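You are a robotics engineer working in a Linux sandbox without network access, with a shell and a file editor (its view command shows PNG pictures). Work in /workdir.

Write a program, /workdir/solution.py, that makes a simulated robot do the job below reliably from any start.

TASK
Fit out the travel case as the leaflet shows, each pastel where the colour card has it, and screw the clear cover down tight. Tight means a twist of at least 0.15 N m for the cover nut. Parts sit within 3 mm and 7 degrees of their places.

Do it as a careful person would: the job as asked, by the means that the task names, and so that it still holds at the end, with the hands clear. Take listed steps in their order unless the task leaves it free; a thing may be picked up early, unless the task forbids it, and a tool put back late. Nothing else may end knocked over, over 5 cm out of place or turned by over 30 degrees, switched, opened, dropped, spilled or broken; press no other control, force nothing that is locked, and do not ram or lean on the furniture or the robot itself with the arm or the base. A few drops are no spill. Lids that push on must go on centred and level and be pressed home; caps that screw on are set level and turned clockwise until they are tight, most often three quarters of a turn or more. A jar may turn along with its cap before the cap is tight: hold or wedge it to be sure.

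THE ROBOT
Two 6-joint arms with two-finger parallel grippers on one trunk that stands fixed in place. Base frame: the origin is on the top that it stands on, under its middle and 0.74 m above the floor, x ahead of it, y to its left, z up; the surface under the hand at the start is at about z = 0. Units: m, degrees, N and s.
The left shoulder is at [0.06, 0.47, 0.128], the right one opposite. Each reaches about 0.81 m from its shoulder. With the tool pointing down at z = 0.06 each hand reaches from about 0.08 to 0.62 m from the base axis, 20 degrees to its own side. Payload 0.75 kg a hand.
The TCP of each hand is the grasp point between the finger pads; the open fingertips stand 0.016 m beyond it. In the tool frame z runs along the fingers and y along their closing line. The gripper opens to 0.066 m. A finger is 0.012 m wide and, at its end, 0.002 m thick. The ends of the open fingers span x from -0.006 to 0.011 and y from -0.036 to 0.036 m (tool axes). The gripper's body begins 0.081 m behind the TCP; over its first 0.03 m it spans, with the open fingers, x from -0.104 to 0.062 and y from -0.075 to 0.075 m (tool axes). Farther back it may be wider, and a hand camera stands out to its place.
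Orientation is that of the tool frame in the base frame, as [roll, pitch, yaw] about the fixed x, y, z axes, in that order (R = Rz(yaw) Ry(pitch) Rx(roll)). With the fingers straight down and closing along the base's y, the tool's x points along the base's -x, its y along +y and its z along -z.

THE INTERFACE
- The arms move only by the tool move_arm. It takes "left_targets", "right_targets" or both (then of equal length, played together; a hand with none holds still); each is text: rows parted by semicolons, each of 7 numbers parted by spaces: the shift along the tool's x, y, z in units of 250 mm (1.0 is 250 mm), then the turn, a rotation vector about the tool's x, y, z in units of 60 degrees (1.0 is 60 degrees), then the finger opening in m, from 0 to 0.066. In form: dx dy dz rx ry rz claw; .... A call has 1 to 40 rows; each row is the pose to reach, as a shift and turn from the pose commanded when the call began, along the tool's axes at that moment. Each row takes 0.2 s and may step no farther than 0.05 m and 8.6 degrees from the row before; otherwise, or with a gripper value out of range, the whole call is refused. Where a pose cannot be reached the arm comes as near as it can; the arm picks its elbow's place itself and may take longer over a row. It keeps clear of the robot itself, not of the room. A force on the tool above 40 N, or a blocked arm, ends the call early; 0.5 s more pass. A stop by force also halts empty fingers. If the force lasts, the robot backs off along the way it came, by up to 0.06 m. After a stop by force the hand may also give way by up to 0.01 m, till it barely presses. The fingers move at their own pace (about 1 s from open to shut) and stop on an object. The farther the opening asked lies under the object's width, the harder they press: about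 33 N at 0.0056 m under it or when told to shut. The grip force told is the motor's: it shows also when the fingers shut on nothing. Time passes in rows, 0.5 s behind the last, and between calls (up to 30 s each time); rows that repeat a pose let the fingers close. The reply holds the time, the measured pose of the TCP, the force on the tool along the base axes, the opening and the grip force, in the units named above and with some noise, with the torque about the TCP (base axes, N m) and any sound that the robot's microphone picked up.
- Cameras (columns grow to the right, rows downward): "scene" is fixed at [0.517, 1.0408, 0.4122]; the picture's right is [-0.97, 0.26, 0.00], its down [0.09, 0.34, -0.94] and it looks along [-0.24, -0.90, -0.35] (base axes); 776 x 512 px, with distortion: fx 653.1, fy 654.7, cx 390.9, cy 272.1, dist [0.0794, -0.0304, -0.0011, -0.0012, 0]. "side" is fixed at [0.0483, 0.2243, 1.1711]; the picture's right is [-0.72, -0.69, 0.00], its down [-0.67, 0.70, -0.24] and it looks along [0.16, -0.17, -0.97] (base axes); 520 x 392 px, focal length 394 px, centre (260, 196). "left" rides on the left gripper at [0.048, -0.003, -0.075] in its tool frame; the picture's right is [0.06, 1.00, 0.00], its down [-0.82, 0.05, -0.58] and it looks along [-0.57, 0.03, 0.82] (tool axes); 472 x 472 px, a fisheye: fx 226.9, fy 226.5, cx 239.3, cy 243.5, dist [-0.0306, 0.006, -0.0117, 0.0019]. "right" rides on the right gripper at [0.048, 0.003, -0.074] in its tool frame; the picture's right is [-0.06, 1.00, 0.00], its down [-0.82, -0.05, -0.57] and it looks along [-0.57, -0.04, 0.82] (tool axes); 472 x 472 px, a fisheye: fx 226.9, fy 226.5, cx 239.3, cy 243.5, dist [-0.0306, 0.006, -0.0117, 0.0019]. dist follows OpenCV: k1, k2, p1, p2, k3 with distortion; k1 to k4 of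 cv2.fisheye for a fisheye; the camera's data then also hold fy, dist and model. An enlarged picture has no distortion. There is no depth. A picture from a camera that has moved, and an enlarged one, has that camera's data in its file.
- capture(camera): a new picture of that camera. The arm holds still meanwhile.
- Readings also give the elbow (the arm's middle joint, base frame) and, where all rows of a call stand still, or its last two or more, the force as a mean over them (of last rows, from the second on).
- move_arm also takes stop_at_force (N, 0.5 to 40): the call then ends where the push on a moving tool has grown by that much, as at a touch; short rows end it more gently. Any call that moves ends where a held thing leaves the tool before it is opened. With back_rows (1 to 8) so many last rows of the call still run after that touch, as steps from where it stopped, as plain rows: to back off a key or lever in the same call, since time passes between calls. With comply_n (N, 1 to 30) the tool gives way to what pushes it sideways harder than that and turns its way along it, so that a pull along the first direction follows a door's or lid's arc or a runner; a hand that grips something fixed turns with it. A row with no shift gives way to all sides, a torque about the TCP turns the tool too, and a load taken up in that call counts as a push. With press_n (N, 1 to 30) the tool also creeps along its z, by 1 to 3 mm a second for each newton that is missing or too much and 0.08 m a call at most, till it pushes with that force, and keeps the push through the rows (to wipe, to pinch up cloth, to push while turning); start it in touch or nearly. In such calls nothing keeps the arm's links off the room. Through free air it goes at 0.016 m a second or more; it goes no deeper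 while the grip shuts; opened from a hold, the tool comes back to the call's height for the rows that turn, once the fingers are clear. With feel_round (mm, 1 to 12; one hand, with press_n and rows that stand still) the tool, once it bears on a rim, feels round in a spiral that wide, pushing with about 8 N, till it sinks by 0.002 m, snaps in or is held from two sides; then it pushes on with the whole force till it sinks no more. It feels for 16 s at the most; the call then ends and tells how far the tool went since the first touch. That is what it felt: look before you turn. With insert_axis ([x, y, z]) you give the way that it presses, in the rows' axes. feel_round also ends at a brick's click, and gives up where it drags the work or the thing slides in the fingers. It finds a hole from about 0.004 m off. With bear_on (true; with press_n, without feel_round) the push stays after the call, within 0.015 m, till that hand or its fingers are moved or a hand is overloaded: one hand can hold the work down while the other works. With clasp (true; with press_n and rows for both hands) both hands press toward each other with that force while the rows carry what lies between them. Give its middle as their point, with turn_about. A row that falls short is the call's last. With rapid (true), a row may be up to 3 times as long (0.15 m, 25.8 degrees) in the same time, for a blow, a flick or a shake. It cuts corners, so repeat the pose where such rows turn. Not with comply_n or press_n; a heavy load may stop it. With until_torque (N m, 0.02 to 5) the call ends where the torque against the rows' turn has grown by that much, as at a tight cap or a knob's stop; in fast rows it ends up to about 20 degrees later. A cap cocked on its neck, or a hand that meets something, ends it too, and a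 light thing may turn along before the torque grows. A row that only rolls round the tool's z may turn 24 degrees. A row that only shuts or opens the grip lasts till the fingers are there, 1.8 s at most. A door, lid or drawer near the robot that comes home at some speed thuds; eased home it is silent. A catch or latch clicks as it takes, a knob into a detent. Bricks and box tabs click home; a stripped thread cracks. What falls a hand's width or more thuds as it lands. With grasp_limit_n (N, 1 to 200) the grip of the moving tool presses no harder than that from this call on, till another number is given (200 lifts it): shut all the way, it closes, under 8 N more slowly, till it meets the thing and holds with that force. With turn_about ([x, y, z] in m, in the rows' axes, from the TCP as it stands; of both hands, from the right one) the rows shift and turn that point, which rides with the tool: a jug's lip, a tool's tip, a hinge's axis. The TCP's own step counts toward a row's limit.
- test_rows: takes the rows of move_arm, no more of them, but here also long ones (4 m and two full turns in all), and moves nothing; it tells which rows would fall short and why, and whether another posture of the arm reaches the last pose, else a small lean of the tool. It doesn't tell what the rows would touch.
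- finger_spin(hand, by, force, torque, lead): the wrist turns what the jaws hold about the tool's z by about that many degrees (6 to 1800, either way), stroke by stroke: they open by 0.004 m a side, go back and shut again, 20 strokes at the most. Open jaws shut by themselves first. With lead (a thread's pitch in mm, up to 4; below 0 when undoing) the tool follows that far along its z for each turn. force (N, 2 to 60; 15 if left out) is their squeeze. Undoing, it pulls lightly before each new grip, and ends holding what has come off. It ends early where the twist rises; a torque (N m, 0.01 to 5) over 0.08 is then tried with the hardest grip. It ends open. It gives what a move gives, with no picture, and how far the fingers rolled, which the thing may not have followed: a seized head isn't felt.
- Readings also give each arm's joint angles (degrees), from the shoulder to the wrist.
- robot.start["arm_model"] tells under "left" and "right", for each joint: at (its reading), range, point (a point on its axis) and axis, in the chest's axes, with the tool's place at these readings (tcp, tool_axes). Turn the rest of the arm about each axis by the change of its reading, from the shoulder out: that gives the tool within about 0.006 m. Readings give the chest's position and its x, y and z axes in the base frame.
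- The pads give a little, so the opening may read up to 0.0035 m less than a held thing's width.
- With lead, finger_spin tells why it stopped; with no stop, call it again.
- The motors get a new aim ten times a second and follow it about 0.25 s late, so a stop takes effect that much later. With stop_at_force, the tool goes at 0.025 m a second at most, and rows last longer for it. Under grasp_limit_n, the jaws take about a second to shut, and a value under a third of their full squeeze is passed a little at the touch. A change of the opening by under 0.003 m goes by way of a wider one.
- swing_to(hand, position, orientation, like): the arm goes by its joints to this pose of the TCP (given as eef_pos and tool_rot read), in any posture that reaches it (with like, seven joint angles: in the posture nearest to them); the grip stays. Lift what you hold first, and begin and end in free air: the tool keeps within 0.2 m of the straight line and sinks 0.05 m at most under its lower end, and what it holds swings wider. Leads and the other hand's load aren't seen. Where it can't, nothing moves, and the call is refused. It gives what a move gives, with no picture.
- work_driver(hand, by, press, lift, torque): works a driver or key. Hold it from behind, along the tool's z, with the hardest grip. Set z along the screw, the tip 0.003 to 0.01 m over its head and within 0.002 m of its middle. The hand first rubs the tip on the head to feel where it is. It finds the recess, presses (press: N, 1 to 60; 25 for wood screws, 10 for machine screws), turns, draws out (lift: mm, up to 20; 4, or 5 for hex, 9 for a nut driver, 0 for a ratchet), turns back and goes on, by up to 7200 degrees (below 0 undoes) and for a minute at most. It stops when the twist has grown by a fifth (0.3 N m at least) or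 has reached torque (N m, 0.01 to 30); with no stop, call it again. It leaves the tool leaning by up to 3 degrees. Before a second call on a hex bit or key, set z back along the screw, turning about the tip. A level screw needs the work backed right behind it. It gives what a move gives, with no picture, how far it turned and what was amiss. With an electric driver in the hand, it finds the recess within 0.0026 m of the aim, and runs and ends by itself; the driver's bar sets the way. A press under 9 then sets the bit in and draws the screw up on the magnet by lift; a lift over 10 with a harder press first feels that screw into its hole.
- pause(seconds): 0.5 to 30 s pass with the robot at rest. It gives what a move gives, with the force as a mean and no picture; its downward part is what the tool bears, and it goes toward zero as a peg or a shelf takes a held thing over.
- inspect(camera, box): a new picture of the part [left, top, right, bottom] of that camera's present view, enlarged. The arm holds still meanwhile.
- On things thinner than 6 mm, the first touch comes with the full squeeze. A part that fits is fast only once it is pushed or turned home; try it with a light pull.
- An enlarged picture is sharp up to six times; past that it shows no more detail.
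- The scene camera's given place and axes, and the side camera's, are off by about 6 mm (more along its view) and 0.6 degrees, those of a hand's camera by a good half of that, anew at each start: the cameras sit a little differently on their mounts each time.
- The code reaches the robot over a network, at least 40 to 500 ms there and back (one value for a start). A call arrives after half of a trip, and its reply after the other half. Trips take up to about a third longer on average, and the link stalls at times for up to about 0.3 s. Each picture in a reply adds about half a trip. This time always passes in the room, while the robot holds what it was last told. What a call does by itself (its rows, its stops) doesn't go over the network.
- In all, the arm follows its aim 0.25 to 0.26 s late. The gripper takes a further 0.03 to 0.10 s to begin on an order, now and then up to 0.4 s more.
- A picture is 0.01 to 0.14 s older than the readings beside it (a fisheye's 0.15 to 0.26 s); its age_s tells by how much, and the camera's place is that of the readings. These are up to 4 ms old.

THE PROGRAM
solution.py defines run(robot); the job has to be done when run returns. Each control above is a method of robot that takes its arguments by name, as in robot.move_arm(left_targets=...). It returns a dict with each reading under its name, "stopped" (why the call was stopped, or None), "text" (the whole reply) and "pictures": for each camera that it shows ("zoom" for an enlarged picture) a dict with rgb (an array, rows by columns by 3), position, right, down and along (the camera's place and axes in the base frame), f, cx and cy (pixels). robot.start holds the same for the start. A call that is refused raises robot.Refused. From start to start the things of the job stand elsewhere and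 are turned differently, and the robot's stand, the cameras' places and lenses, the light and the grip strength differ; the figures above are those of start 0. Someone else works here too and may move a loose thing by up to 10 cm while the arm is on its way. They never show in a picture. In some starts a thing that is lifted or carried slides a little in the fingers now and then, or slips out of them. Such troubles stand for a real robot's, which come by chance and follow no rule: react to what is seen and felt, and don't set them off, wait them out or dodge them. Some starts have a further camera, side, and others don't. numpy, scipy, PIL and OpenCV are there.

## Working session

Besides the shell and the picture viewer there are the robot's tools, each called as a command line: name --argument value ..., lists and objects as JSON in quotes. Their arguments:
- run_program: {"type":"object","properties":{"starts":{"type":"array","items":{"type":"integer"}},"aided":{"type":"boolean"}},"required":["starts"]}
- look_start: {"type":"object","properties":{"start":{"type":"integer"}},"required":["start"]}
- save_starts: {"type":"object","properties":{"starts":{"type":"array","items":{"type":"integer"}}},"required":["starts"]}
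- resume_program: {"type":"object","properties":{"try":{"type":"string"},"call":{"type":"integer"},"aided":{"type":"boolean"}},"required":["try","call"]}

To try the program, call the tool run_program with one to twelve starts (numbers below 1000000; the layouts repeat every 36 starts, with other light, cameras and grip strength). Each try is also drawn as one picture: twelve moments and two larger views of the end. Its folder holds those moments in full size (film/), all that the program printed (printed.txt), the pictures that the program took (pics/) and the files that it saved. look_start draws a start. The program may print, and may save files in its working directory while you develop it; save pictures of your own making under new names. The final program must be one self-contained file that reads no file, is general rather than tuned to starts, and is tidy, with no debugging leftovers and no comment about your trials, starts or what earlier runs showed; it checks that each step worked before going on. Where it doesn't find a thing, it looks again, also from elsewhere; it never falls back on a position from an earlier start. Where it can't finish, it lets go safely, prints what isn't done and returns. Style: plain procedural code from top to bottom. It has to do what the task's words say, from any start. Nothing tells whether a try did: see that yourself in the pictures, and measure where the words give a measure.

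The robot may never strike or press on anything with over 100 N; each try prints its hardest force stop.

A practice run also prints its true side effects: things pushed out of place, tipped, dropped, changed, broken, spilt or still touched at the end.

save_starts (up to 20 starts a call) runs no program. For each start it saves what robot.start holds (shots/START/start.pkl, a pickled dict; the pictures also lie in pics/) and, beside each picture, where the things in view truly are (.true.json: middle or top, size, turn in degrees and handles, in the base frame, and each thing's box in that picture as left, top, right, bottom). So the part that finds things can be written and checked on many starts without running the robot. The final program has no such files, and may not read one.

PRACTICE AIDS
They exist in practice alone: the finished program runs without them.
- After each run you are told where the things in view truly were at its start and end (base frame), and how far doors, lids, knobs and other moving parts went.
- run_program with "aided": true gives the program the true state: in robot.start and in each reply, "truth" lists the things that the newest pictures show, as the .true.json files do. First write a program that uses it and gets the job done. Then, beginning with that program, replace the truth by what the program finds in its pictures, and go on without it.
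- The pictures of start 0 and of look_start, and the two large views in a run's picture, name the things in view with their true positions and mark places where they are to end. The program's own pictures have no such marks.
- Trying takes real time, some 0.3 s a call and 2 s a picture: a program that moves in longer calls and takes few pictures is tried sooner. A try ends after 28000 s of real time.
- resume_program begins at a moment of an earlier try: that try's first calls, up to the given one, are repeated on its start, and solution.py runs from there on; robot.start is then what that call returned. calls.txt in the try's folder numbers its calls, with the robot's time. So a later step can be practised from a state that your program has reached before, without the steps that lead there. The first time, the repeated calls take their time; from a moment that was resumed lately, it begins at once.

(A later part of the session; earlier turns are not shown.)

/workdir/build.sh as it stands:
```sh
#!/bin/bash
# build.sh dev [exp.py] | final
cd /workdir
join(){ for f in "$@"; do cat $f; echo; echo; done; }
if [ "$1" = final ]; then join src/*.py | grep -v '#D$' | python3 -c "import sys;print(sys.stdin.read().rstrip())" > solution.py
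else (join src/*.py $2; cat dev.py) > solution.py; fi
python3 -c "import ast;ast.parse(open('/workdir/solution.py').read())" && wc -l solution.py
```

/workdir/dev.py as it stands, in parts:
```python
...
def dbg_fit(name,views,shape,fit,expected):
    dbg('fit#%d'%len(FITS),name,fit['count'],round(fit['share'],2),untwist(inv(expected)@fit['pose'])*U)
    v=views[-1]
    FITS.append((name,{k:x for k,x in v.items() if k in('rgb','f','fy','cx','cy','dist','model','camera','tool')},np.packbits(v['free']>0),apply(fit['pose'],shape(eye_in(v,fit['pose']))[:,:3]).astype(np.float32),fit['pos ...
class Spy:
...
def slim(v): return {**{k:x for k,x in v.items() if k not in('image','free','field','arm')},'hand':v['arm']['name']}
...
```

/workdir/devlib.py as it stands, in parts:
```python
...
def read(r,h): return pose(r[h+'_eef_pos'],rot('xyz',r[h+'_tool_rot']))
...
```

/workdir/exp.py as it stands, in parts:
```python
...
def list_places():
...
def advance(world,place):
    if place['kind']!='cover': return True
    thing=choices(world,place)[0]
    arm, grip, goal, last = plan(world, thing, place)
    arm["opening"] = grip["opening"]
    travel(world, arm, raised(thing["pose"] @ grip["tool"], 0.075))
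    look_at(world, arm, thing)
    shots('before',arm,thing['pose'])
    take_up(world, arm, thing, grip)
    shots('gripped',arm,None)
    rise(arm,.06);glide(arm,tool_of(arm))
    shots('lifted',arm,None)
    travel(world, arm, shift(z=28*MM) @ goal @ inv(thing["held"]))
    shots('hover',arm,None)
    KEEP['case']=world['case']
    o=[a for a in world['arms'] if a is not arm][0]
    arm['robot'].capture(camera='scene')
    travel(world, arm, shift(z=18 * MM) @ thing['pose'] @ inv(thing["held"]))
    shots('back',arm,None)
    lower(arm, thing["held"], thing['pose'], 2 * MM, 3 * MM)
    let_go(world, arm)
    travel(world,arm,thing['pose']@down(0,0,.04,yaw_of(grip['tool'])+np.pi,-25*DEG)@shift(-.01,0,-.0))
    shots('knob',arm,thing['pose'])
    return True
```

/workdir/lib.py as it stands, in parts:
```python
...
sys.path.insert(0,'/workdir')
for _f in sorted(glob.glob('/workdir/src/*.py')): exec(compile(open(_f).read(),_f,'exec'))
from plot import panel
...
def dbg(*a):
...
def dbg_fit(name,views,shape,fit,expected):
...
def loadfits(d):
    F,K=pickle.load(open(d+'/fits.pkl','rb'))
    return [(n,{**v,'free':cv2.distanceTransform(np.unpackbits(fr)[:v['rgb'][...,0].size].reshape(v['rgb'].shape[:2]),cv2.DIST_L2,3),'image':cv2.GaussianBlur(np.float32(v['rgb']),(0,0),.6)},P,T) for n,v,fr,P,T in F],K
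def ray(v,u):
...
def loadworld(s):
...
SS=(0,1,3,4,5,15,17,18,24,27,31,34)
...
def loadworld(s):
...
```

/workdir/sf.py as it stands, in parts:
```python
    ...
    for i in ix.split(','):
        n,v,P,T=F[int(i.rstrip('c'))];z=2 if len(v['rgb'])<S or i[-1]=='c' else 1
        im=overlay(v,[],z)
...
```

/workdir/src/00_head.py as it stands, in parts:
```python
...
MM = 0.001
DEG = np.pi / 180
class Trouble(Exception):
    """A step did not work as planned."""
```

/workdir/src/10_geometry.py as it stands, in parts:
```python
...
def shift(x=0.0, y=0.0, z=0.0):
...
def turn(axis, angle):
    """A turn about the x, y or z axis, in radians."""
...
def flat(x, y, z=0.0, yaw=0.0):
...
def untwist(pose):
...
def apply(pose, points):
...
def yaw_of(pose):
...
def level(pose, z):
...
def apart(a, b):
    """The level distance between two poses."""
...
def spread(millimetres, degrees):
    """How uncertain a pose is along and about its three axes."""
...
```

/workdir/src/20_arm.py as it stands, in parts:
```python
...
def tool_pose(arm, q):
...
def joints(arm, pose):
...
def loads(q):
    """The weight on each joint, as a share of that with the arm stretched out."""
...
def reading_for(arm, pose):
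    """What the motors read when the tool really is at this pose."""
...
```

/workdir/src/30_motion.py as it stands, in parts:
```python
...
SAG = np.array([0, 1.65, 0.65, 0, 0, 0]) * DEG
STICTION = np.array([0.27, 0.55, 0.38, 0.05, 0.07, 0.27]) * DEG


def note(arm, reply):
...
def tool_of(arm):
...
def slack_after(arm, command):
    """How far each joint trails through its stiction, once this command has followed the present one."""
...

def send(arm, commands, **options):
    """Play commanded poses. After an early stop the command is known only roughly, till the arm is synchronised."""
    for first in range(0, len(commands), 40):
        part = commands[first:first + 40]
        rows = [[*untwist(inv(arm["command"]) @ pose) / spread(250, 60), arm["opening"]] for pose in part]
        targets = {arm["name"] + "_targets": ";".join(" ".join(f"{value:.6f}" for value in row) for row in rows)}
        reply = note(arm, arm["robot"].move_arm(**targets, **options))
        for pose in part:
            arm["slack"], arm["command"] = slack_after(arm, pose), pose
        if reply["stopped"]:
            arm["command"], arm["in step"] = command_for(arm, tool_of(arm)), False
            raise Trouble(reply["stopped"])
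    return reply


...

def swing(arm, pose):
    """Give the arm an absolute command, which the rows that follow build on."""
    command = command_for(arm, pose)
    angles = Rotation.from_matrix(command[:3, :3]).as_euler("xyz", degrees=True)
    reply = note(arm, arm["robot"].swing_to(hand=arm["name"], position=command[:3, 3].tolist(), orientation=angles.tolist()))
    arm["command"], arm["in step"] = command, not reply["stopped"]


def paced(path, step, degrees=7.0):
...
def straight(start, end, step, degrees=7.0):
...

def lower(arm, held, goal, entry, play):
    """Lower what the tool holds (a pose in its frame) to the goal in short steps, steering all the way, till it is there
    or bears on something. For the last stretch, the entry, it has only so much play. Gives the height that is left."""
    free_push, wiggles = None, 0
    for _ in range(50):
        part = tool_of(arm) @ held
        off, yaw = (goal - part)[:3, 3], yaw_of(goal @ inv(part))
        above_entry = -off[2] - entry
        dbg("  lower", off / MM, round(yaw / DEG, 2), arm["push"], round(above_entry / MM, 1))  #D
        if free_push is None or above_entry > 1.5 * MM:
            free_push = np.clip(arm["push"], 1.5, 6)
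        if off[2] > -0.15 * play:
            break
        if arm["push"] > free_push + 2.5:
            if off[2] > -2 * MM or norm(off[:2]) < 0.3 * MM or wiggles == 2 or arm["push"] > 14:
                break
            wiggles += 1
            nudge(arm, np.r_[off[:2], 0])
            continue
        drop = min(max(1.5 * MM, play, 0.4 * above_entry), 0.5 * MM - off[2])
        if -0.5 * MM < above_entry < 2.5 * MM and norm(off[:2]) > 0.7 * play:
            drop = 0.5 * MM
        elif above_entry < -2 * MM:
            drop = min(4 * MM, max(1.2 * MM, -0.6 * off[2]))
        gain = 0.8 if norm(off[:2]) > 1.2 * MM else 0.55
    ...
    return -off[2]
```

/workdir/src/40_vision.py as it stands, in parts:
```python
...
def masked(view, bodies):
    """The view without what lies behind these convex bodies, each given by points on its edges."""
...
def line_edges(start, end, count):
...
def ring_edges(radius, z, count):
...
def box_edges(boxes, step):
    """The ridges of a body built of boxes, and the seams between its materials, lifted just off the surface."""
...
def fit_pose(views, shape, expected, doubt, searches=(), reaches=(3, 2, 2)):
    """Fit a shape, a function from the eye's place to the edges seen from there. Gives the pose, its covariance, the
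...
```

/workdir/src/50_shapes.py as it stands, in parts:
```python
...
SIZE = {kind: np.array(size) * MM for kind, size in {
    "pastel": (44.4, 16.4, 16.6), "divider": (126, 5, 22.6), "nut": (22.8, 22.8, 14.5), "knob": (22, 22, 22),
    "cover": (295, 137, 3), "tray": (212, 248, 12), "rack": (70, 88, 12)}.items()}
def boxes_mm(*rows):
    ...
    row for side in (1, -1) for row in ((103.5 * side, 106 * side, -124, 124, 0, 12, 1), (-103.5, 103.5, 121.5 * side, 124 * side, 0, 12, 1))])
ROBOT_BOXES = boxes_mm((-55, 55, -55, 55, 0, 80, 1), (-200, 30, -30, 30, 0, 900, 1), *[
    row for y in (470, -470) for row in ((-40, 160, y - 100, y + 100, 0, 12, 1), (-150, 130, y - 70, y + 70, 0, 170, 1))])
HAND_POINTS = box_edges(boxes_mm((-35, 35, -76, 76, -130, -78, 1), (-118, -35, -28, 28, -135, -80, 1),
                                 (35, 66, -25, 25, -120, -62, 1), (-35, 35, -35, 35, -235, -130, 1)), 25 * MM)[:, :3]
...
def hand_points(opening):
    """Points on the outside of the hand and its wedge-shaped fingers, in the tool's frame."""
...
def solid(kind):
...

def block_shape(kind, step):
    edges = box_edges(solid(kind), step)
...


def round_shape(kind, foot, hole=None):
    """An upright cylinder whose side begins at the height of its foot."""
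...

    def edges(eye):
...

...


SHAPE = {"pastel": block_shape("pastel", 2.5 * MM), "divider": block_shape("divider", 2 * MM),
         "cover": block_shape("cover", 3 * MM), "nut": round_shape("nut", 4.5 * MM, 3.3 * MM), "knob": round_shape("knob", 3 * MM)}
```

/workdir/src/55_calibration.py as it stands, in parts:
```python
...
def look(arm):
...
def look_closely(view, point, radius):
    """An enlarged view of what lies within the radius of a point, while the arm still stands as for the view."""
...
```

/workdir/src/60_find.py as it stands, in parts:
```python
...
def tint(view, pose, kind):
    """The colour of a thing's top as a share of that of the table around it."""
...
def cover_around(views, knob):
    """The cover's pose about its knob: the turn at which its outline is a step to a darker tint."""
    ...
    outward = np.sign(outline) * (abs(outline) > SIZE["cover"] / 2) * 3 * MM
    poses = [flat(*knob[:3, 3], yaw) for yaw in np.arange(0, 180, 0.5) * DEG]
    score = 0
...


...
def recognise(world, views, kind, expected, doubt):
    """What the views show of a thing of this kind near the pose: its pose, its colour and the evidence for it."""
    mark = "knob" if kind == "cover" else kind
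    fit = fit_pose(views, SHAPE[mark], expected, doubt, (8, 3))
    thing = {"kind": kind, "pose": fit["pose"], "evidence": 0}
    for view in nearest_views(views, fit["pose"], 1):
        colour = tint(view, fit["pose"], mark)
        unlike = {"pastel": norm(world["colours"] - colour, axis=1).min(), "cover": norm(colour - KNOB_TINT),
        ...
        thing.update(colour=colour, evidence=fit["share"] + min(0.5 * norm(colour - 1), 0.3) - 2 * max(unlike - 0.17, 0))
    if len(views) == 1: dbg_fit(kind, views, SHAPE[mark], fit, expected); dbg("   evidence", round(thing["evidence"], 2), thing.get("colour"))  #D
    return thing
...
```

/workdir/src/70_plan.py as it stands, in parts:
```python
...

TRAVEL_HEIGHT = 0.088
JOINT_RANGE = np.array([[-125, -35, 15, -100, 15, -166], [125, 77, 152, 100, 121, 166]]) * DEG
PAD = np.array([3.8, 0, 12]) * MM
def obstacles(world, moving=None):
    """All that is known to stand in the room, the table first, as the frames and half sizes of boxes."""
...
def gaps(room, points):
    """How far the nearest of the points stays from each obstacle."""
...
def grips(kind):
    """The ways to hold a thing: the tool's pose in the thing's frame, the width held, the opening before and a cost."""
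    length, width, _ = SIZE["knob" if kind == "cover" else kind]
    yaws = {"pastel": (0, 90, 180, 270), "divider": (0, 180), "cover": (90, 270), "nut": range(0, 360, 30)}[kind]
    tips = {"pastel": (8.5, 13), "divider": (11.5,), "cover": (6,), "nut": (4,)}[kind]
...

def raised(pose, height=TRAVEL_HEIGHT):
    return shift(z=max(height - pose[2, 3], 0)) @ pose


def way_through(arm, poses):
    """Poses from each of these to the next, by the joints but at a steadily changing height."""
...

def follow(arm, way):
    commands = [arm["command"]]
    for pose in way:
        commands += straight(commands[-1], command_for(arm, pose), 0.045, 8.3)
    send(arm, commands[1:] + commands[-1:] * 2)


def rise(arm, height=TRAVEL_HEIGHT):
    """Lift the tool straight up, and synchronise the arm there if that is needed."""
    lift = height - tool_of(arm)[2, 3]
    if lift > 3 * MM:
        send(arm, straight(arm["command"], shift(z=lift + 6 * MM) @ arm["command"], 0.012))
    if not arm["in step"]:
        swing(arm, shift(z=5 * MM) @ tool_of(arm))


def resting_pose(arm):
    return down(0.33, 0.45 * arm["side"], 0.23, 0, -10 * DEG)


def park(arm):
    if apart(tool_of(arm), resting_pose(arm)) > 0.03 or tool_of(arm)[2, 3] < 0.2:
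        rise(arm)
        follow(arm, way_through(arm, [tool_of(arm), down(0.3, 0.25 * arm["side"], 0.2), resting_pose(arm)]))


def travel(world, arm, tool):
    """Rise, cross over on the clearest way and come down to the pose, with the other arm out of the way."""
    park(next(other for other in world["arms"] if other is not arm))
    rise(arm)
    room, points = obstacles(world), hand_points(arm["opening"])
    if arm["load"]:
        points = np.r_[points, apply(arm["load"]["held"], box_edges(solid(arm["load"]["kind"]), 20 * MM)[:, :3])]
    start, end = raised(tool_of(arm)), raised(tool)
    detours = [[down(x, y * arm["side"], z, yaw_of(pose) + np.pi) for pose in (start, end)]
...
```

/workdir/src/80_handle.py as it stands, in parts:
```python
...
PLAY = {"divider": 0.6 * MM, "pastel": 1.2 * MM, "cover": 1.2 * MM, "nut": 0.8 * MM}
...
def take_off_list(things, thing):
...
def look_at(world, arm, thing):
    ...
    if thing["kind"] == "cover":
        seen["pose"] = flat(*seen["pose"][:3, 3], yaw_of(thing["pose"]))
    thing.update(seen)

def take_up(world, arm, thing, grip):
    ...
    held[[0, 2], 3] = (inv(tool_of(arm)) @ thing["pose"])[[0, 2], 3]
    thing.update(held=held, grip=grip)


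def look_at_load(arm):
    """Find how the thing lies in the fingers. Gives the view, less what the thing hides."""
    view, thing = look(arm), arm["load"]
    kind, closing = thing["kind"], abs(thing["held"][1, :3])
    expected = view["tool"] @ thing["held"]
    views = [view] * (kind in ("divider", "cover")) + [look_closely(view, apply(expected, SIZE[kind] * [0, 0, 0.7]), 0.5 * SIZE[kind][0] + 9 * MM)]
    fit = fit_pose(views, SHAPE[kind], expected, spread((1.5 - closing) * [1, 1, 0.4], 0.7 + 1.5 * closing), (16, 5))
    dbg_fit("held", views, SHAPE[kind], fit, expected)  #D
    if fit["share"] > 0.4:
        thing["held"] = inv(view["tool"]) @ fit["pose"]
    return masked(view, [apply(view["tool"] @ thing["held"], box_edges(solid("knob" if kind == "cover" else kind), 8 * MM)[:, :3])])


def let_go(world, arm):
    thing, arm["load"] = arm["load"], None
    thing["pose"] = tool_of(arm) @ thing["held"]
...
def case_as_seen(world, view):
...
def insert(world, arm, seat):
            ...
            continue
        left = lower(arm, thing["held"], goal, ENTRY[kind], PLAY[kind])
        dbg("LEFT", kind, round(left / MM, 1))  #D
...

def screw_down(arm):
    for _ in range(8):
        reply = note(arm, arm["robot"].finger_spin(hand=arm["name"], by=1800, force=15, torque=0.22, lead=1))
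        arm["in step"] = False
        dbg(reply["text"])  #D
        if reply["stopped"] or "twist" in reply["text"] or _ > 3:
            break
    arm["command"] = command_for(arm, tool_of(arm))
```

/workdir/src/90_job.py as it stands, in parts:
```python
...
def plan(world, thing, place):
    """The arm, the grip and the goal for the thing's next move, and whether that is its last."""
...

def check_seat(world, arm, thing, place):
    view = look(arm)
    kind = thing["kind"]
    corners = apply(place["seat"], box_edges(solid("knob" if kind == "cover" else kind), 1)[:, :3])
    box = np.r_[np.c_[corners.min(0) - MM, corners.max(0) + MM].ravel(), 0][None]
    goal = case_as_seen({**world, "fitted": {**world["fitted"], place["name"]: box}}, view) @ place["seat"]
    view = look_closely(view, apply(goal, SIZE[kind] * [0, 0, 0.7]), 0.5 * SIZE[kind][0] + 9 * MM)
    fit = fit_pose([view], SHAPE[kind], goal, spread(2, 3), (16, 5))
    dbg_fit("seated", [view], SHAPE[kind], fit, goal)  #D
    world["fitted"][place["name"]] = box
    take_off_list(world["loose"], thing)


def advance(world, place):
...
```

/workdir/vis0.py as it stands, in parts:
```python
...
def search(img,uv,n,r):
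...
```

```bash
cd /workdir && cp -r src old/src_ctx3 && cat > ed.py <<'E'
import re,glob
def sub(old,new):
    hits=[f for f in glob.glob('/workdir/src/*.py') if old in open(f).read()]
    assert len(hits)==1 and open(hits[0]).read().count(old)==1,(old,hits)
    s=open(hits[0]).read();open(hits[0],'w').write(s.replace(old,new))
def fn(name,new=''):
    "replace (or delete) a top-level function"
    for f in glob.glob('/workdir/src/*.py'):
        s=open(f).read();m=re.search(r'^def %s\(.*?(?=^\S|\Z)'%name,s.replace('def %s('%name,'def %s('%name),re.S|re.M)
        if m:
            tail='\n\n\n' if m.end()<len(s) else '\n'
            out=s[:m.start()]+(new.strip('\n')+tail if new else '')+s[m.end():]
            open(f,'w').write(out.rstrip('\n')+'\n');return
    raise KeyError(name)
E
python3 - <<'E'
from ed import *
sub('''STICTION = np.array([0.27, 0.55, 0.38, 0.05, 0.07, 0.27]) * DEG
''','''STICTION = np.array([0.27, 0.55, 0.38, 0.05, 0.07, 0.27]) * DEG
TRAVEL_HEIGHT = 0.088
''')
sub('''TRAVEL_HEIGHT = 0.088
JOINT_RANGE''','JOINT_RANGE')
fn('send','''
def send(arm, commands, **options):
    """Play commanded poses, and raise Trouble where the robot stops early."""
    for first in range(0, len(commands), 40):
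        part = commands[first:first + 40]
        rows = [[*untwist(inv(arm["command"]) @ pose) / spread(250, 60), arm["opening"]] for pose in part]
        targets = {arm["name"] + "_targets": ";".join(" ".join(f"{value:.6f}" for value in row) for row in rows)}
        reply = note(arm, arm["robot"].move_arm(**targets, **options))
        for pose in part:
            arm["slack"], arm["command"] = slack_after(arm, pose), pose
        if reply["stopped"]:
            lose_step(arm)
            raise Trouble(reply["stopped"])
''')
fn('command_for','''
def command_for(arm, q, slack):
    """The command that holds the joints at these readings."""
    return tool_pose(arm, q - SAG * loads(q) + slack)


def lose_step(arm):
    """Once the robot has moved by itself, its command is known only roughly till the next swing."""
    arm["slack"], arm["in step"] = np.zeros(6), False
    arm["command"] = command_for(arm, joints(arm, arm["reading"]), 0)
''')
fn('swing','''
def swing(arm, pose):
    """Give the arm an absolute command, which the rows that follow build on."""
    command = command_for(arm, joints(arm, reading_for(arm, pose)), arm["slack"])
    angles = Rotation.from_matrix(command[:3, :3]).as_euler("xyz", degrees=True)
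    reply = note(arm, arm["robot"].swing_to(hand=arm["name"], position=command[:3, 3].tolist(), orientation=angles.tolist()))
    arm["command"], arm["in step"] = command, not reply["stopped"]
''')
fn('follow');fn('rise')
fn('glide','''
def follow(arm, way):
    """Move the tool through these poses, with commands that allow for the sag and the stiction of each joint."""
    q, slack, commands = joints(arm, arm["reading"]), arm["slack"], [arm["command"]]
    unexplained = joints(arm, arm["command"]) - joints(arm, command_for(arm, q, slack))
    for pose in way:
        before, q = q, joints(arm, reading_for(arm, pose))
        slack = np.clip(slack + 8 * (q - before), -STICTION, STICTION)
        unexplained *= np.exp(-2 * norm(q - before))
        commands += straight(commands[-1], command_for(arm, q, slack + unexplained), 0.045, 8.3)
    send(arm, commands[1:] + commands[-1:] * 2)
    dbg("follow", len(way), (tool_of(arm) - way[-1])[:3, 3] / MM, untwist(inv(way[-1]) @ tool_of(arm))[3:] / DEG, unexplained / DEG)  #D


def glide(arm, pose):
    follow(arm, straight(tool_of(arm), pose, 0.01))


def raised(pose, height=TRAVEL_HEIGHT):
    return shift(z=max(height - pose[2, 3], 0)) @ pose


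def rise(arm):
    """Lift the tool straight up, and bring the arm in step there if that is needed."""
    if tool_of(arm)[2, 3] < TRAVEL_HEIGHT - 4 * MM:
        glide(arm, raised(tool_of(arm)))
    if not arm["in step"]:
        swing(arm, shift(z=10 * MM) @ tool_of(arm))
''')
sub('''def raised(pose, height=TRAVEL_HEIGHT):
    return shift(z=max(height - pose[2, 3], 0)) @ pose


def way_through''','def way_through')
sub('''def lower(arm, held, goal, entry, play):''','''def lower(arm, held, goal, entry, play, length=0.0):''')
sub('''and norm(off[:2]) > 0.7 * play:''','''and np.hypot(norm(off[:2]), yaw * length / 2) > 0.7 * play:''')
# shapes
sub('"knob": (22, 22, 22)','"knob": (23, 23, 22)')
sub('''ROBOT_BOXES = boxes_mm((-55, 55, -55, 55, 0, 80, 1), (-200, 30, -30, 30, 0, 900, 1), *[
    row for y in (470, -470) for row in ((-40, 160, y - 100, y + 100, 0, 12, 1), (-150, 130, y - 70, y + 70, 0, 170, 1))])''',
'''ROBOT_BOXES = boxes_mm((-55, 55, -55, 55, 0, 80, 1), (-200, 30, -30, 30, 0, 900, 1),
                       *[(-150, 160, y - 100, y + 100, 0, 12, 1) for y in (470, -470)],
                       *[(-150, 60 + x, y - width, y + width, 33, 170, 1) for y in (470, -470) for x, width in ring_edges(114, 0, 24)[1:6, :2]])''')
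fn('round_shape','''
def nut_shape(eye):
    radius, foot, top = SIZE["nut"][0] / 2, 4.5 * MM, SIZE["nut"][2]
    low = ring_edges(radius, foot, 40)
    parts = [ring_edges(radius, top, 40), ring_edges(3.3 * MM, top, 14), low[low[:, :2] @ eye[:2] > radius ** 2]]
    if norm(eye[:2]) > 2 * radius:
        for angle in np.arctan2(eye[1], eye[0]) + np.arccos(radius / norm(eye[:2])) * np.array([1, -1]):
            parts.append(line_edges(*apply(turn("z", angle), [[radius, 0, foot], [radius, 0, top]]), 4))
    return np.concatenate(parts)


def knob_shape(eye):
    """The clear cover hardly shows, but its twelve-sided knob tells its whole pose."""
    low, high = (ring_edges(SIZE["knob"][0] / 2, z, 12)[:, :3] for z in (9 * MM, SIZE["knob"][2]))
    middles = (low + np.roll(low, 1, 0))[:, :2] / 2
    facing = ((eye[:2] - middles) * middles).sum(1) > 0
    lines = [(high[k - 1], high[k]) for k in range(12)] + [(low[k - 1], low[k]) for k in range(12) if facing[k]]
    lines += [(low[k - 1], high[k - 1]) for k in range(12) if facing[k] != facing[k - 1]]
    return np.concatenate([line_edges(*line, 6) for line in lines])
''')
sub('''SHAPE = {"pastel": block_shape("pastel", 2.5 * MM), "divider": block_shape("divider", 2 * MM),
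         "cover": block_shape("cover", 3 * MM), "nut": round_shape("nut", 4.5 * MM, 3.3 * MM), "knob": round_shape("knob", 3 * MM)}''',
'''SHAPE = {"pastel": block_shape("pastel", 2.5 * MM), "divider": block_shape("divider", 2 * MM), "cover": knob_shape, "nut": nut_shape}
MARK = {"pastel": "pastel", "divider": "divider", "cover": "knob", "nut": "nut"}''')
sub('''    mark = "knob" if kind == "cover" else kind
    fit = fit_pose(views, SHAPE[mark], expected''','''    fit = fit_pose(views, SHAPE[kind], expected''')
sub('tint(view, fit["pose"], mark)','tint(view, fit["pose"], MARK[kind])')
sub('dbg_fit(kind, views, SHAPE[mark]','dbg_fit(kind, views, SHAPE[kind]')
sub('''    mark = "knob" if kind == "cover" else kind
    degrees''','''    mark = MARK[kind]
    degrees''')
sub('SIZE["knob" if kind == "cover" else kind]','SIZE[MARK[kind]]')
sub('"cover": (90, 270)','"cover": (75, 105, 255, 285)')
sub('''    room, points = obstacles(world), hand_points(arm["opening"])
    if arm["load"]:
        points = np.r_[points, apply(arm["load"]["held"], box_edges(solid(arm["load"]["kind"]), 20 * MM)[:, :3])]
''','''    room, points = obstacles(world), hand_points(arm["opening"])
    if arm["load"]:
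        points = np.r_[points, points_on(arm["load"]["kind"], arm["load"]["held"])]
''')
sub('''def block_shape(''','''def points_on(kind, pose):
    """Points along the edges of the box around a thing."""
    return apply(pose, box_edges(solid(kind), SIZE[kind][0] / 14)[:, :3])


def block_shape(''')
sub('''def travel(world''','''def draw_clear(world, arm):
    """Carry what the hand holds low over the table, to the nearest spot where it can rise clear of the arm's base."""
    thing = arm["load"]
    room, points = obstacles(world), points_on(thing["kind"], np.eye(4))
    start = level(thing["pose"], thing["pose"][2, 3] + 20 * MM)

    def merit(end):
        low, high = (min(gaps(room, apply(pose, points)).min() for pose in way)
                     for way in (straight(start, end, 0.02, 10), [shift(z=z) @ end for z in (0.03, 0.06)]))
        return 3 * min(low, 5 * MM) + min(high, 20 * MM) - 0.1 * apart(start, end) - 0.01 * abs(yaw_of(inv(start) @ end))

    moves = itertools.product(np.arange(-20, 101, 20) * MM, np.arange(-100, 101, 25) * MM, np.arange(-60, 61, 20) * DEG)
    end = max((shift(x, y) @ start @ turn("z", yaw) for x, y, yaw in moves), key=merit)
    dbg("draw clear", (end - start)[:2, 3] / MM, round(yaw_of(inv(start) @ end) / DEG), round(merit(end) / MM))  #D
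    way = straight(tool_of(arm) @ thing["held"], start, 7 * MM) + straight(start, end, 0.01, 4)
    follow(arm, [pose @ inv(thing["held"]) for pose in way])
    thing["pose"] = shift(z=-20 * MM) @ end


def travel(world''')
sub('''        seen["pose"] = flat(*seen["pose"][:3, 3], yaw_of(thing["pose"]))
''','''        seen["pose"] = cover_around([view], seen["pose"])
''')
sub('''    poses = [flat(*knob[:3, 3], yaw) for yaw in np.arange(0, 180, 0.5) * DEG]''','''    poses = [flat(*knob[:3, 3], yaw_of(knob) + yaw) for yaw in np.arange(-90, 90, 0.5) * DEG]''')
sub('''    thing.update(held=held, grip=grip)
''','''    thing.update(held=held, grip=grip)
    if kind == "cover":
        draw_clear(world, arm)
''')
fn('look_at_load','''
def look_at_load(arm):
    """Find how the thing lies in the fingers. Gives the view, less what the thing hides."""
    view, thing = look(arm), arm["load"]
    kind, closing = thing["kind"], abs(thing["held"][1, :3])
    expected, size = view["tool"] @ thing["held"], SIZE[MARK[kind]]
    views = [view] * (kind == "divider") + [look_closely(view, apply(expected, size * [0, 0, 0.7]), 0.5 * size[0] + 10 * MM)]
    fits = [fit_pose(views, SHAPE[kind], expected, spread((1.5 - closing) * [1, 1, 0.4], 0.7 + 1.5 * closing), (16, 5)),
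            fit_pose(views, SHAPE[kind], expected, spread(3 - 2.5 * closing, 2 + 5 * closing), (48, 14, 5))]
    fit = fits[int(fits[1]["share"] > fits[0]["share"] + 0.06)]
    dbg_fit("held" + str([round(float(f["share"]), 2) for f in fits]), views, SHAPE[kind], fit, expected)  #D
    if fit["share"] > 0.4:
        thing["held"] = inv(view["tool"]) @ fit["pose"]
    return masked(view, [points_on(MARK[kind], view["tool"] @ thing["held"])])
''')
sub('ENTRY[kind], PLAY[kind])','ENTRY[kind], PLAY[kind], SIZE[kind][0])')
fn('screw_down','''
def screw_down(arm):
    for _ in range(6):
        KEEP.setdefault("nut", []).append(slim(look_closely(look(arm), apply(tool_of(arm), [0, 0, 0.01]), 0.024)))  #D
        reply = note(arm, arm["robot"].finger_spin(hand=arm["name"], by=1800, force=15, torque=0.22, lead=1))
        lose_step(arm)
        dbg("SPIN", tool_of(arm)[:3, 3] / MM, arm["width"], reply[arm["name"] + "_torque"], reply["text"].split("]]")[-1].replace("\\n", "; "))  #D
        if reply["stopped"]:
            break
''')
fn('check_seat','''
def check_seat(world, arm, thing, place):
    view = look(arm)
    kind, size = thing["kind"], SIZE[MARK[thing["kind"]]]
    corners = points_on(MARK[kind], place["seat"])
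    box = np.r_[np.c_[corners.min(0) - MM, corners.max(0) + MM].ravel(), 0][None]
    goal = case_as_seen({**world, "fitted": {**world["fitted"], place["name"]: box}}, view) @ place["seat"]
    view = look_closely(view, apply(goal, size * [0, 0, 0.7]), 0.5 * size[0] + 10 * MM)
    fit = fit_pose([view], SHAPE[kind], goal, spread(2, 3), (16, 5))
    dbg_fit("seated", [view], SHAPE[kind], fit, goal)  #D
    world["fitted"][place["name"]] = box
    take_off_list(world["loose"], thing)
''')
sub('''    let_go(world, arm)
    glide(arm, tool_of(arm))
''','''    let_go(world, arm)
''')
E
sed -i "s/fit\['pose'\]))\$/fit['pose'],expected))/" dev.py; sed -i "s/,P,T) for n,v,fr,P,T in F\]/,P,T,*X) for n,v,fr,P,T,*X in F]/" lib.py; sed -i "s/n,v,P,T=F/n,v,P,T,*_=F/" sf.py; grep -n "FITS.append" dev.py; cat t6.py
```

```text
11:    FITS.append((name,{k:x for k,x in v.items() if k in('rgb','f','fy','cx','cy','dist','model','camera','tool')},np.packbits(v['free']>0),apply(fit['pose'],shape(eye_in(v,fit['pose']))[:,:3]).astype(np.float32),fit['pose'],expected))
import lib
from lib import *
for s in SS[int(sys.argv[1])::2]:
    w,V,C=loadworld(s);w['colours']=read_card(V,w['boards'][0][0]);w['to do']=list_places();w['vacant']=[];t0=time.time()
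    w["loose"] = [{"kind": "divider", "pose": w["rack"] @ shift(0, y, RACK_FLOOR)} for y in ROW_X]
    VERB[0]=1;take_stock(w,V);VERB[0]=0;o=[];t1=time.time();DBG.clear()
    pickle.dump(w,open('/tmp/w%d.pkl'%s,'wb'))
    while w['to do']:
        p=w['to do'][0];c=choices(w,p)
        if c:
            t=min(c,key=lambda thing: apart(thing["pose"], w["case"] @ p["seat"]));x=''
            for _ in range(3):
                try: a,g,goal,last=plan(w,t,p)
                except Trouble: x+='FAIL';break
                x+=a['name'][0].upper()+'%d'%round(np.arcsin(g['tool'][2,0])/-DEG);t['pose']=goal
                if last:break
            o.append(x)
            if p['kind']!='pastel':take_off_list(w['loose'],t)
            else: t['colour']=t['colour']*9
        else:o.append('NONE')
        w['to do'].pop(0)
    print(s,' '.join(o),round(t1-t0),round(time.time()-t1))
```

```bash
cd /workdir && cat > t8.py <<'E'
import lib,json
from lib import *
WW={s:loadworld(s)[0] for s in SS}
if len(sys.argv)<2:
  for s,w in WW.items(): print(s,w['case'][:2,3]*1e3,[(b[0][:2,3]*1e3,round(yaw_of(b[0])/DEG)) for b in w['boards']])
def fake(arm,way): arm['reading']=reading_for(arm,way[-1])
lib.follow=fake;lib.park=lambda a:None
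def truth(s):
    t={}
    for f in glob.glob('shots/%d/pics/*.true.json'%s):
        j=json.load(open(f))
        for x in (j if isinstance(j,list) else j.get('things',[])): t[x['name'],tuple(x['centre'])]=x
    return list(t.values())
O=[];lib.dbg=lambda *a:O.append(' '.join(map(str,a)))
for s in range(36):
    t=truth(s);c=[x for x in t if 'cover' in x['name']][0];d=np.mean([x['centre'] for x in t if 'divider' in x['name']],0)
    w=WW.get(s) or min(WW.values(),key=lambda w:norm(w['case'][:2,3]-d[:2]-[.155,0]))
    th={'kind':'cover','pose':flat(*c['centre'][:2],0,c['yaw']*DEG)};w['loose']=[th];w['fitted']={};O.clear()
    t0=time.time()
    a,g,goal,last=plan(w,th,list_places()[15]);w['loose']=[];a.update(load=th,reading=reading_for(a,th['pose']@g['tool']),opening=0);a['in step']=True;th['held']=inv(g['tool'])
    draw_clear(w,a)
    try: travel(w,a,shift(z=.031)@goal@g['tool'])
    except Trouble: pass
    print(s,' | '.join(O),round(time.time()-t0,1))
E
python3 t8.py | tr -s ' '
```

```text
0 [385.78 95.82] [(array([ 548.11, -187.21]), -6), (array([516.72, 291.08]), 7)]
1 [384.03 99.58] [(array([ 571.44, -124.22]), -1), (array([524.41, 333. ]), 0)]
3 [387.33 105.92] [(array([ 568.82, -139.75]), 5), (array([548.37, 261.03]), -2)]
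4 [338.3 147.33] [(array([496.62, -59.68]), 7), (array([492.88, 383.79]), -4)]
5 [381.17 102. ] [(array([ 570.49, -131.52]), -6), (array([554.39, 270.02]), -2)]
15 [388.27 103.14] [(array([ 572.24, -137.22]), 1), (array([550.86, 276. ]), 1)]
17 [382.28 101.64] [(array([ 586.85, -134.33]), 2), (array([539.41, 318. ]), 0)]
18 [385.94 99.58] [(array([ 562.55, -118.62]), -5), (array([531.75, 300. ]), -7)]
24 [381.2 95.78] [(array([ 559.57, -177.92]), 6), (array([516.86, 237.2 ]), 5)]
27 [388.19 96.59] [(array([ 566.31, -141.58]), -10), (array([545.98, 276.05]), -4)]
31 [336.28 145.89] [(array([ 507.87, -166.72]), 13), (array([494.03, 389.97]), 2)]
34 [332.09 100.77] [(array([ 506.51, -179.19]), -1), (array([496.49, 273. ]), 0)]
0 PLAN the cover 0.0 inf | draw clear [0. 0.] 0 35 | travel left gap 19 0 15 0.8
1 PLAN the cover 0.1 inf | draw clear [0. 0.] 0 35 | travel left gap 11 0 13 0.8
2 PLAN the cover 0.1 inf | draw clear [ 20. -25.] 0 32 | travel left gap 22 2 22 0.8
3 PLAN the cover 0.1 inf | draw clear [ 40. -25.] 0 30 | travel left gap 15 0 13 0.8
4 PLAN the cover 0.1 inf | draw clear [ 60. -25.] 0 26 | travel left gap 23 2 28 0.8
5 PLAN the cover 0.1 inf | draw clear [0. 0.] 0 35 | travel left gap 19 0 13 0.8
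6 PLAN the cover 0.1 inf | draw clear [40. 0.] 0 13 | travel left gap 19 0 15 0.8
7 PLAN the cover 0.0 inf | draw clear [0. 0.] 0 35 | travel left gap 19 0 14 0.8
8 PLAN the cover 0.0 inf | draw clear [0. 0.] 0 35 | travel left gap 18 0 14 0.8
9 PLAN the cover 0.1 inf | draw clear [20. 0.] 0 33 | travel left gap 8 0 12 0.9
10 PLAN the cover 0.3 inf | draw clear [40. 0.] 0 30 | travel left gap 19 0 15 0.8
11 PLAN the cover 0.0 inf | draw clear [40. 25.] 0 30 | travel left gap 22 2 27 0.8
12 PLAN the cover 0.1 inf | draw clear [ 40. -25.] 0 30 | travel left gap 19 0 13 0.8
13 PLAN the cover 0.0 inf | draw clear [0. 0.] 0 35 | travel left gap 19 0 15 0.8
14 PLAN the cover 0.0 inf | draw clear [0. 0.] 0 35 | travel left gap 19 0 14 0.8
15 PLAN the cover 0.1 inf | draw clear [0. 0.] 0 35 | travel left gap 22 2 26 0.8
16 PLAN the cover 0.1 inf | draw clear [40. 0.] 0 31 | travel left gap 17 2 24 0.9
17 PLAN the cover 0.0 inf | draw clear [0. 0.] 0 35 | travel left gap 19 0 15 0.8
18 PLAN the cover 0.0 inf | draw clear [20. 0.] 0 33 | travel left gap 19 0 14 0.8
19 PLAN the cover 0.0 inf | draw clear [0. 0.] 0 35 | travel left gap 19 0 14 0.8
20 PLAN the cover 0.0 inf | draw clear [-20. 0.] 0 33 | travel left gap 18 0 13 0.8
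21 PLAN the cover 0.1 inf | draw clear [ 20. -25.] 0 31 | travel left gap 19 0 12 0.8
22 PLAN the cover 0.0 inf | draw clear [0. 0.] 0 35 | travel left gap 19 0 15 0.8
23 PLAN the cover 0.1 inf | draw clear [0. 0.] 0 35 | travel left gap 13 0 14 0.9
24 PLAN the cover 0.1 inf | draw clear [ 20. -25.] 0 32 | travel left gap 11 2 21 1.0
25 PLAN the cover 0.0 inf | draw clear [20. 0.] 0 33 | travel left gap 19 0 17 1.1
26 PLAN the cover 0.1 inf | draw clear [80. 0.] 0 27 | travel left gap 22 2 28 0.8
27 PLAN the cover 0.0 inf | draw clear [0. 0.] 0 35 | travel left gap 19 0 13 0.8
28 PLAN the cover 0.1 inf | draw clear [ 60. -50.] 0 27 | travel left gap 19 0 11 0.8
29 PLAN the cover 0.0 inf | draw clear [0. 0.] 0 35 | travel left gap 19 0 14 0.8
30 PLAN the cover 0.1 inf | draw clear [60. 0.] 0 29 | travel left gap 22 2 23 0.9
31 PLAN the cover 0.0 inf | draw clear [0. 0.] 0 35 | travel left gap 19 0 15 0.8
32 PLAN the cover 2.0 inf | draw clear [60. 0.] 0 29 | travel left gap 19 0 14 0.8
33 PLAN the cover 0.1 inf | draw clear [ 20. -25.] 0 32 | travel left gap 19 0 11 0.8
34 PLAN the cover 0.5 inf | draw clear [40. 0.] 0 31 | travel left gap 19 0 13 0.7
35 PLAN the cover 0.0 inf | draw clear [0. 0.] 0 35 | travel left gap 19 0 14 0.8
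```

```bash
cd /workdir && head -7 exp.py > e2 && mv e2 exp.py && ./build.sh dev exp.py
```

```text
1343 solution.py
```

run_program --starts '[3,6,28,32]' --aided true

```text
start 3: the program ran to its end; ended at 863 s after 170 calls; force stops 0; side effects: none; picture: runs/020_start3/film.png
truly, at the start (base frame, m): case divider middle [0.196, 0.1, 0.015], turned 0.0 degrees; case divider middle [0.23, 0.1, 0.015], turned 0.0 degrees; case divider middle [0.264, 0.1, 0.015], turned 0.0 degrees; yellow half stick middle [0.075, 0.166, 0.008], turned 163.0 degrees; orange half stick middle [0.453, -0.349, 0.008], turned -164.0 degrees; red half stick middle [0.51, -0.299, 0.008], turned -4.0 degrees; pink half stick middle [0.124, 0.022, 0.008], turned 42.0 degrees; purple half stick middle [0.375, -0.293, 0.012], turned -42.0 degrees; blue half stick middle [0.505, -0.18, 0.008], turned 88.0 degrees; teal half stick middle [0.468, -0.092, 0.008], turned -31.0 degrees; green half stick middle [0.403, -0.41, 0.008], turned 121.0 degrees; brown half stick middle [0.302, -0.139, 0.012], turned -68.0 degrees; white half stick middle [0.091, -0.111, 0.008], turned -177.0 degrees; grey half stick middle [0.182, -0.249, 0.008], turned -58.0 degrees; black half stick middle [0.407, -0.192, 0.012], turned -152.0 degrees; clear case cover middle [0.299, 0.473, 0.011], turned 177.0 degrees
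truly, at the end (base frame, m): case divider middle [0.196, 0.1, 0.015], turned 0.0 degrees; case divider middle [0.23, 0.1, 0.015], turned 0.0 degrees; case divider middle [0.264, 0.1, 0.015], turned 0.0 degrees; yellow half stick middle [0.075, 0.166, 0.008], turned 163.0 degrees; orange half stick middle [0.453, -0.349, 0.008], turned -164.0 degrees; red half stick middle [0.51, -0.299, 0.008], turned -4.0 degrees; pink half stick middle [0.124, 0.022, 0.008], turned 42.0 degrees; purple half stick middle [0.375, -0.293, 0.012], turned -42.0 degrees; blue half stick middle [0.505, -0.18, 0.008], turned 88.0 degrees; teal half stick middle [0.468, -0.092, 0.008], turned -31.0 degrees; green half stick middle [0.403, -0.41, 0.008], turned 121.0 degrees; brown half stick middle [0.302, -0.139, 0.012], turned -68.0 degrees; white half stick middle [0.091, -0.111, 0.008], turned -177.0 degrees; grey half stick middle [0.182, -0.249, 0.008], turned -58.0 degrees; black half stick middle [0.407, -0.192, 0.012], turned -152.0 degrees; clear case cover middle [0.384, 0.1, 0.041], turned 90.0 degrees

start 6: the program ran to its end; ended at 951 s after 227 calls; force stops 0; side effects: none; picture: runs/020_start6/film.png
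truly, at the start (base frame, m): case divider middle [0.196, 0.0, 0.015], turned 0.0 degrees; case divider middle [0.23, 0.0, 0.015], turned 0.0 degrees; case divider middle [0.264, 0.0, 0.015], turned 0.0 degrees; yellow half stick middle [0.425, -0.325, 0.012], turned -77.0 degrees; orange half stick middle [0.421, -0.524, 0.008], turned -35.0 degrees; red half stick middle [0.204, -0.145, 0.008], turned 17.0 degrees; pink half stick middle [0.512, -0.176, 0.008], turned 42.0 degrees; purple half stick middle [0.358, -0.404, 0.012], turned -105.0 degrees; blue half stick middle [0.526, -0.254, 0.008], turned -90.0 degrees; teal half stick middle [0.539, -0.465, 0.008], turned 98.0 degrees; green half stick middle [0.501, -0.351, 0.008], turned 111.0 degrees; brown half stick middle [0.174, -0.204, 0.008], turned 93.0 degrees; white half stick middle [0.381, -0.249, 0.012], turned -88.0 degrees; grey half stick middle [0.371, -0.312, 0.012], turned -74.0 degrees; black half stick middle [0.264, -0.404, 0.012], turned 80.0 degrees; clear case cover middle [0.268, 0.294, 0.011], turned 168.0 degrees
truly, at the end (base frame, m): case divider middle [0.196, 0.0, 0.015], turned 0.0 degrees; case divider middle [0.23, 0.0, 0.015], turned 0.0 degrees; case divider middle [0.264, 0.0, 0.015], turned 0.0 degrees; yellow half stick middle [0.425, -0.325, 0.012], turned -77.0 degrees; orange half stick middle [0.421, -0.524, 0.008], turned -35.0 degrees; red half stick middle [0.204, -0.145, 0.008], turned 17.0 degrees; pink half stick middle [0.512, -0.176, 0.008], turned 42.0 degrees; purple half stick middle [0.358, -0.404, 0.012], turned -105.0 degrees; blue half stick middle [0.526, -0.254, 0.008], turned -90.0 degrees; teal half stick middle [0.539, -0.465, 0.008],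 turned 98.0 degrees; green half stick middle [0.501, -0.351, 0.008], turned 111.0 degrees; brown half stick middle [0.174, -0.204, 0.008], turned 93.0 degrees; white half stick middle [0.381, -0.249, 0.012], turned -88.0 degrees; grey half stick middle [0.371, -0.312, 0.012], turned -74.0 degrees; black half stick middle [0.264, -0.404, 0.012], turned 80.0 degrees; clear case cover middle [0.386, -0.001, 0.041], turned -90.0 degrees

start 28: the program ran to its end; ended at 1084 s after 218 calls; force stops 0; side effects: none; picture: runs/020_start28/film.png
truly, at the start (base frame, m): case divider middle [0.196, 0.1, 0.015], turned 0.0 degrees; case divider middle [0.23, 0.1, 0.015], turned 0.0 degrees; case divider middle [0.264, 0.1, 0.015], turned 0.0 degrees; yellow half stick middle [0.407, -0.284, 0.012], turned -40.0 degrees; orange half stick middle [0.323, -0.393, 0.008], turned -114.0 degrees; red half stick middle [0.28, -0.151, 0.012], turned -91.0 degrees; pink half stick middle [0.183, -0.326, 0.008], turned -34.0 degrees; purple half stick middle [0.502, -0.239, 0.008], turned -77.0 degrees; blue half stick middle [0.395, -0.23, 0.012], turned 17.0 degrees; teal half stick middle [0.153, -0.219, 0.008], turned -172.0 degrees; green half stick middle [0.121, -0.074, 0.008], turned 93.0 degrees; brown half stick middle [0.262, -0.26, 0.012], turned 173.0 degrees; white half stick middle [0.516, -0.083, 0.008], turned 25.0 degrees; grey half stick middle [0.241, -0.023, 0.008], turned 98.0 degrees; black half stick middle [0.353, -0.29, 0.012], turned -78.0 degrees; clear case cover middle [0.283, 0.451, 0.011], turned -159.0 degrees
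truly, at the end (base frame, m): case divider middle [0.196, 0.1, 0.015], turned 0.0 degrees; case divider middle [0.23, 0.1, 0.015], turned 0.0 degrees; case divider middle [0.264, 0.1, 0.015], turned 0.0 degrees; yellow half stick middle [0.407, -0.284, 0.012], turned -40.0 degrees; orange half stick middle [0.323, -0.393, 0.008], turned -114.0 degrees; red half stick middle [0.28, -0.151, 0.012], turned -91.0 degrees; pink half stick middle [0.183, -0.326, 0.008], turned -34.0 degrees; purple half stick middle [0.502, -0.239, 0.008], turned -77.0 degrees; blue half stick middle [0.395, -0.23, 0.012], turned 17.0 degrees; teal half stick middle [0.153, -0.219, 0.008], turned -172.0 degrees; green half stick middle [0.121, -0.074, 0.008], turned 93.0 degrees; brown half stick middle [0.262, -0.26, 0.012], turned 173.0 degrees; white half stick middle [0.516, -0.083, 0.008], turned 25.0 degrees; grey half stick middle [0.241, -0.023, 0.008], turned 98.0 degrees; black half stick middle [0.353, -0.29, 0.012], turned -78.0 degrees; clear case cover middle [0.387, 0.102, 0.041], turned -90.0 degrees

start 32: the program ran to its end; ended at 472 s after 176 calls; force stops 0; side effects: none; picture: runs/020_start32/film.png
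truly, at the start (base frame, m): case divider middle [0.146, 0.15, 0.015], turned 0.0 degrees; case divider middle [0.18, 0.15, 0.015], turned 0.0 degrees; case divider middle [0.214, 0.15, 0.015], turned 0.0 degrees; yellow half stick middle [0.154, 0.0, 0.008], turned -139.0 degrees; orange half stick middle [0.491, 0.057, 0.008], turned 32.0 degrees; red half stick middle [0.251, -0.248, 0.012], turned 18.0 degrees; pink half stick middle [0.316, -0.198, 0.012], turned -124.0 degrees; purple half stick middle [0.305, -0.057, 0.012], turned 0.0 degrees; blue half stick middle [0.177, -0.342, 0.008], turned 54.0 degrees; teal half stick middle [0.224, -0.195, 0.012], turned -119.0 degrees; green half stick middle [0.434, -0.197, 0.008], turned 114.0 degrees; brown half stick middle [0.446, -0.299, 0.008], turned -90.0 degrees; white half stick middle [0.211, -0.085, 0.012], turned -167.0 degrees; grey half stick middle [0.301, -0.36, 0.008], turned -176.0 degrees; black half stick middle [0.024, -0.225, 0.008], turned 137.0 degrees; clear case cover middle [0.215, 0.496, 0.011], turned -86.0 degrees
truly, at the end (base frame, m): case divider middle [0.146, 0.15, 0.015], turned 0.0 degrees; case divider middle [0.18, 0.15, 0.015], turned 0.0 degrees; case divider middle [0.206, 0.149, 0.015], turned -1.0 degrees; yellow half stick middle [0.154, 0.0, 0.008], turned -139.0 degrees; orange half stick middle [0.491, 0.057, 0.008], turned 32.0 degrees; red half stick middle [0.251, -0.248, 0.012], turned 18.0 degrees; pink half stick middle [0.316, -0.198, 0.012], turned -124.0 degrees; purple half stick middle [0.305, -0.057, 0.012], turned 0.0 degrees; blue half stick middle [0.177, -0.342, 0.008], turned 54.0 degrees; teal half stick middle [0.224, -0.195, 0.012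], turned -119.0 degrees; green half stick middle [0.434, -0.197, 0.008], turned 114.0 degrees; brown half stick middle [0.446, -0.299, 0.008], turned -90.0 degrees; white half stick middle [0.211, -0.085, 0.012], turned -167.0 degrees; grey half stick middle [0.301, -0.36, 0.008], turned -176.0 degrees; black half stick middle [0.024, -0.225, 0.008], turned 137.0 degrees; clear case cover middle [0.336, 0.152, 0.041], turned 178.0 degrees
```

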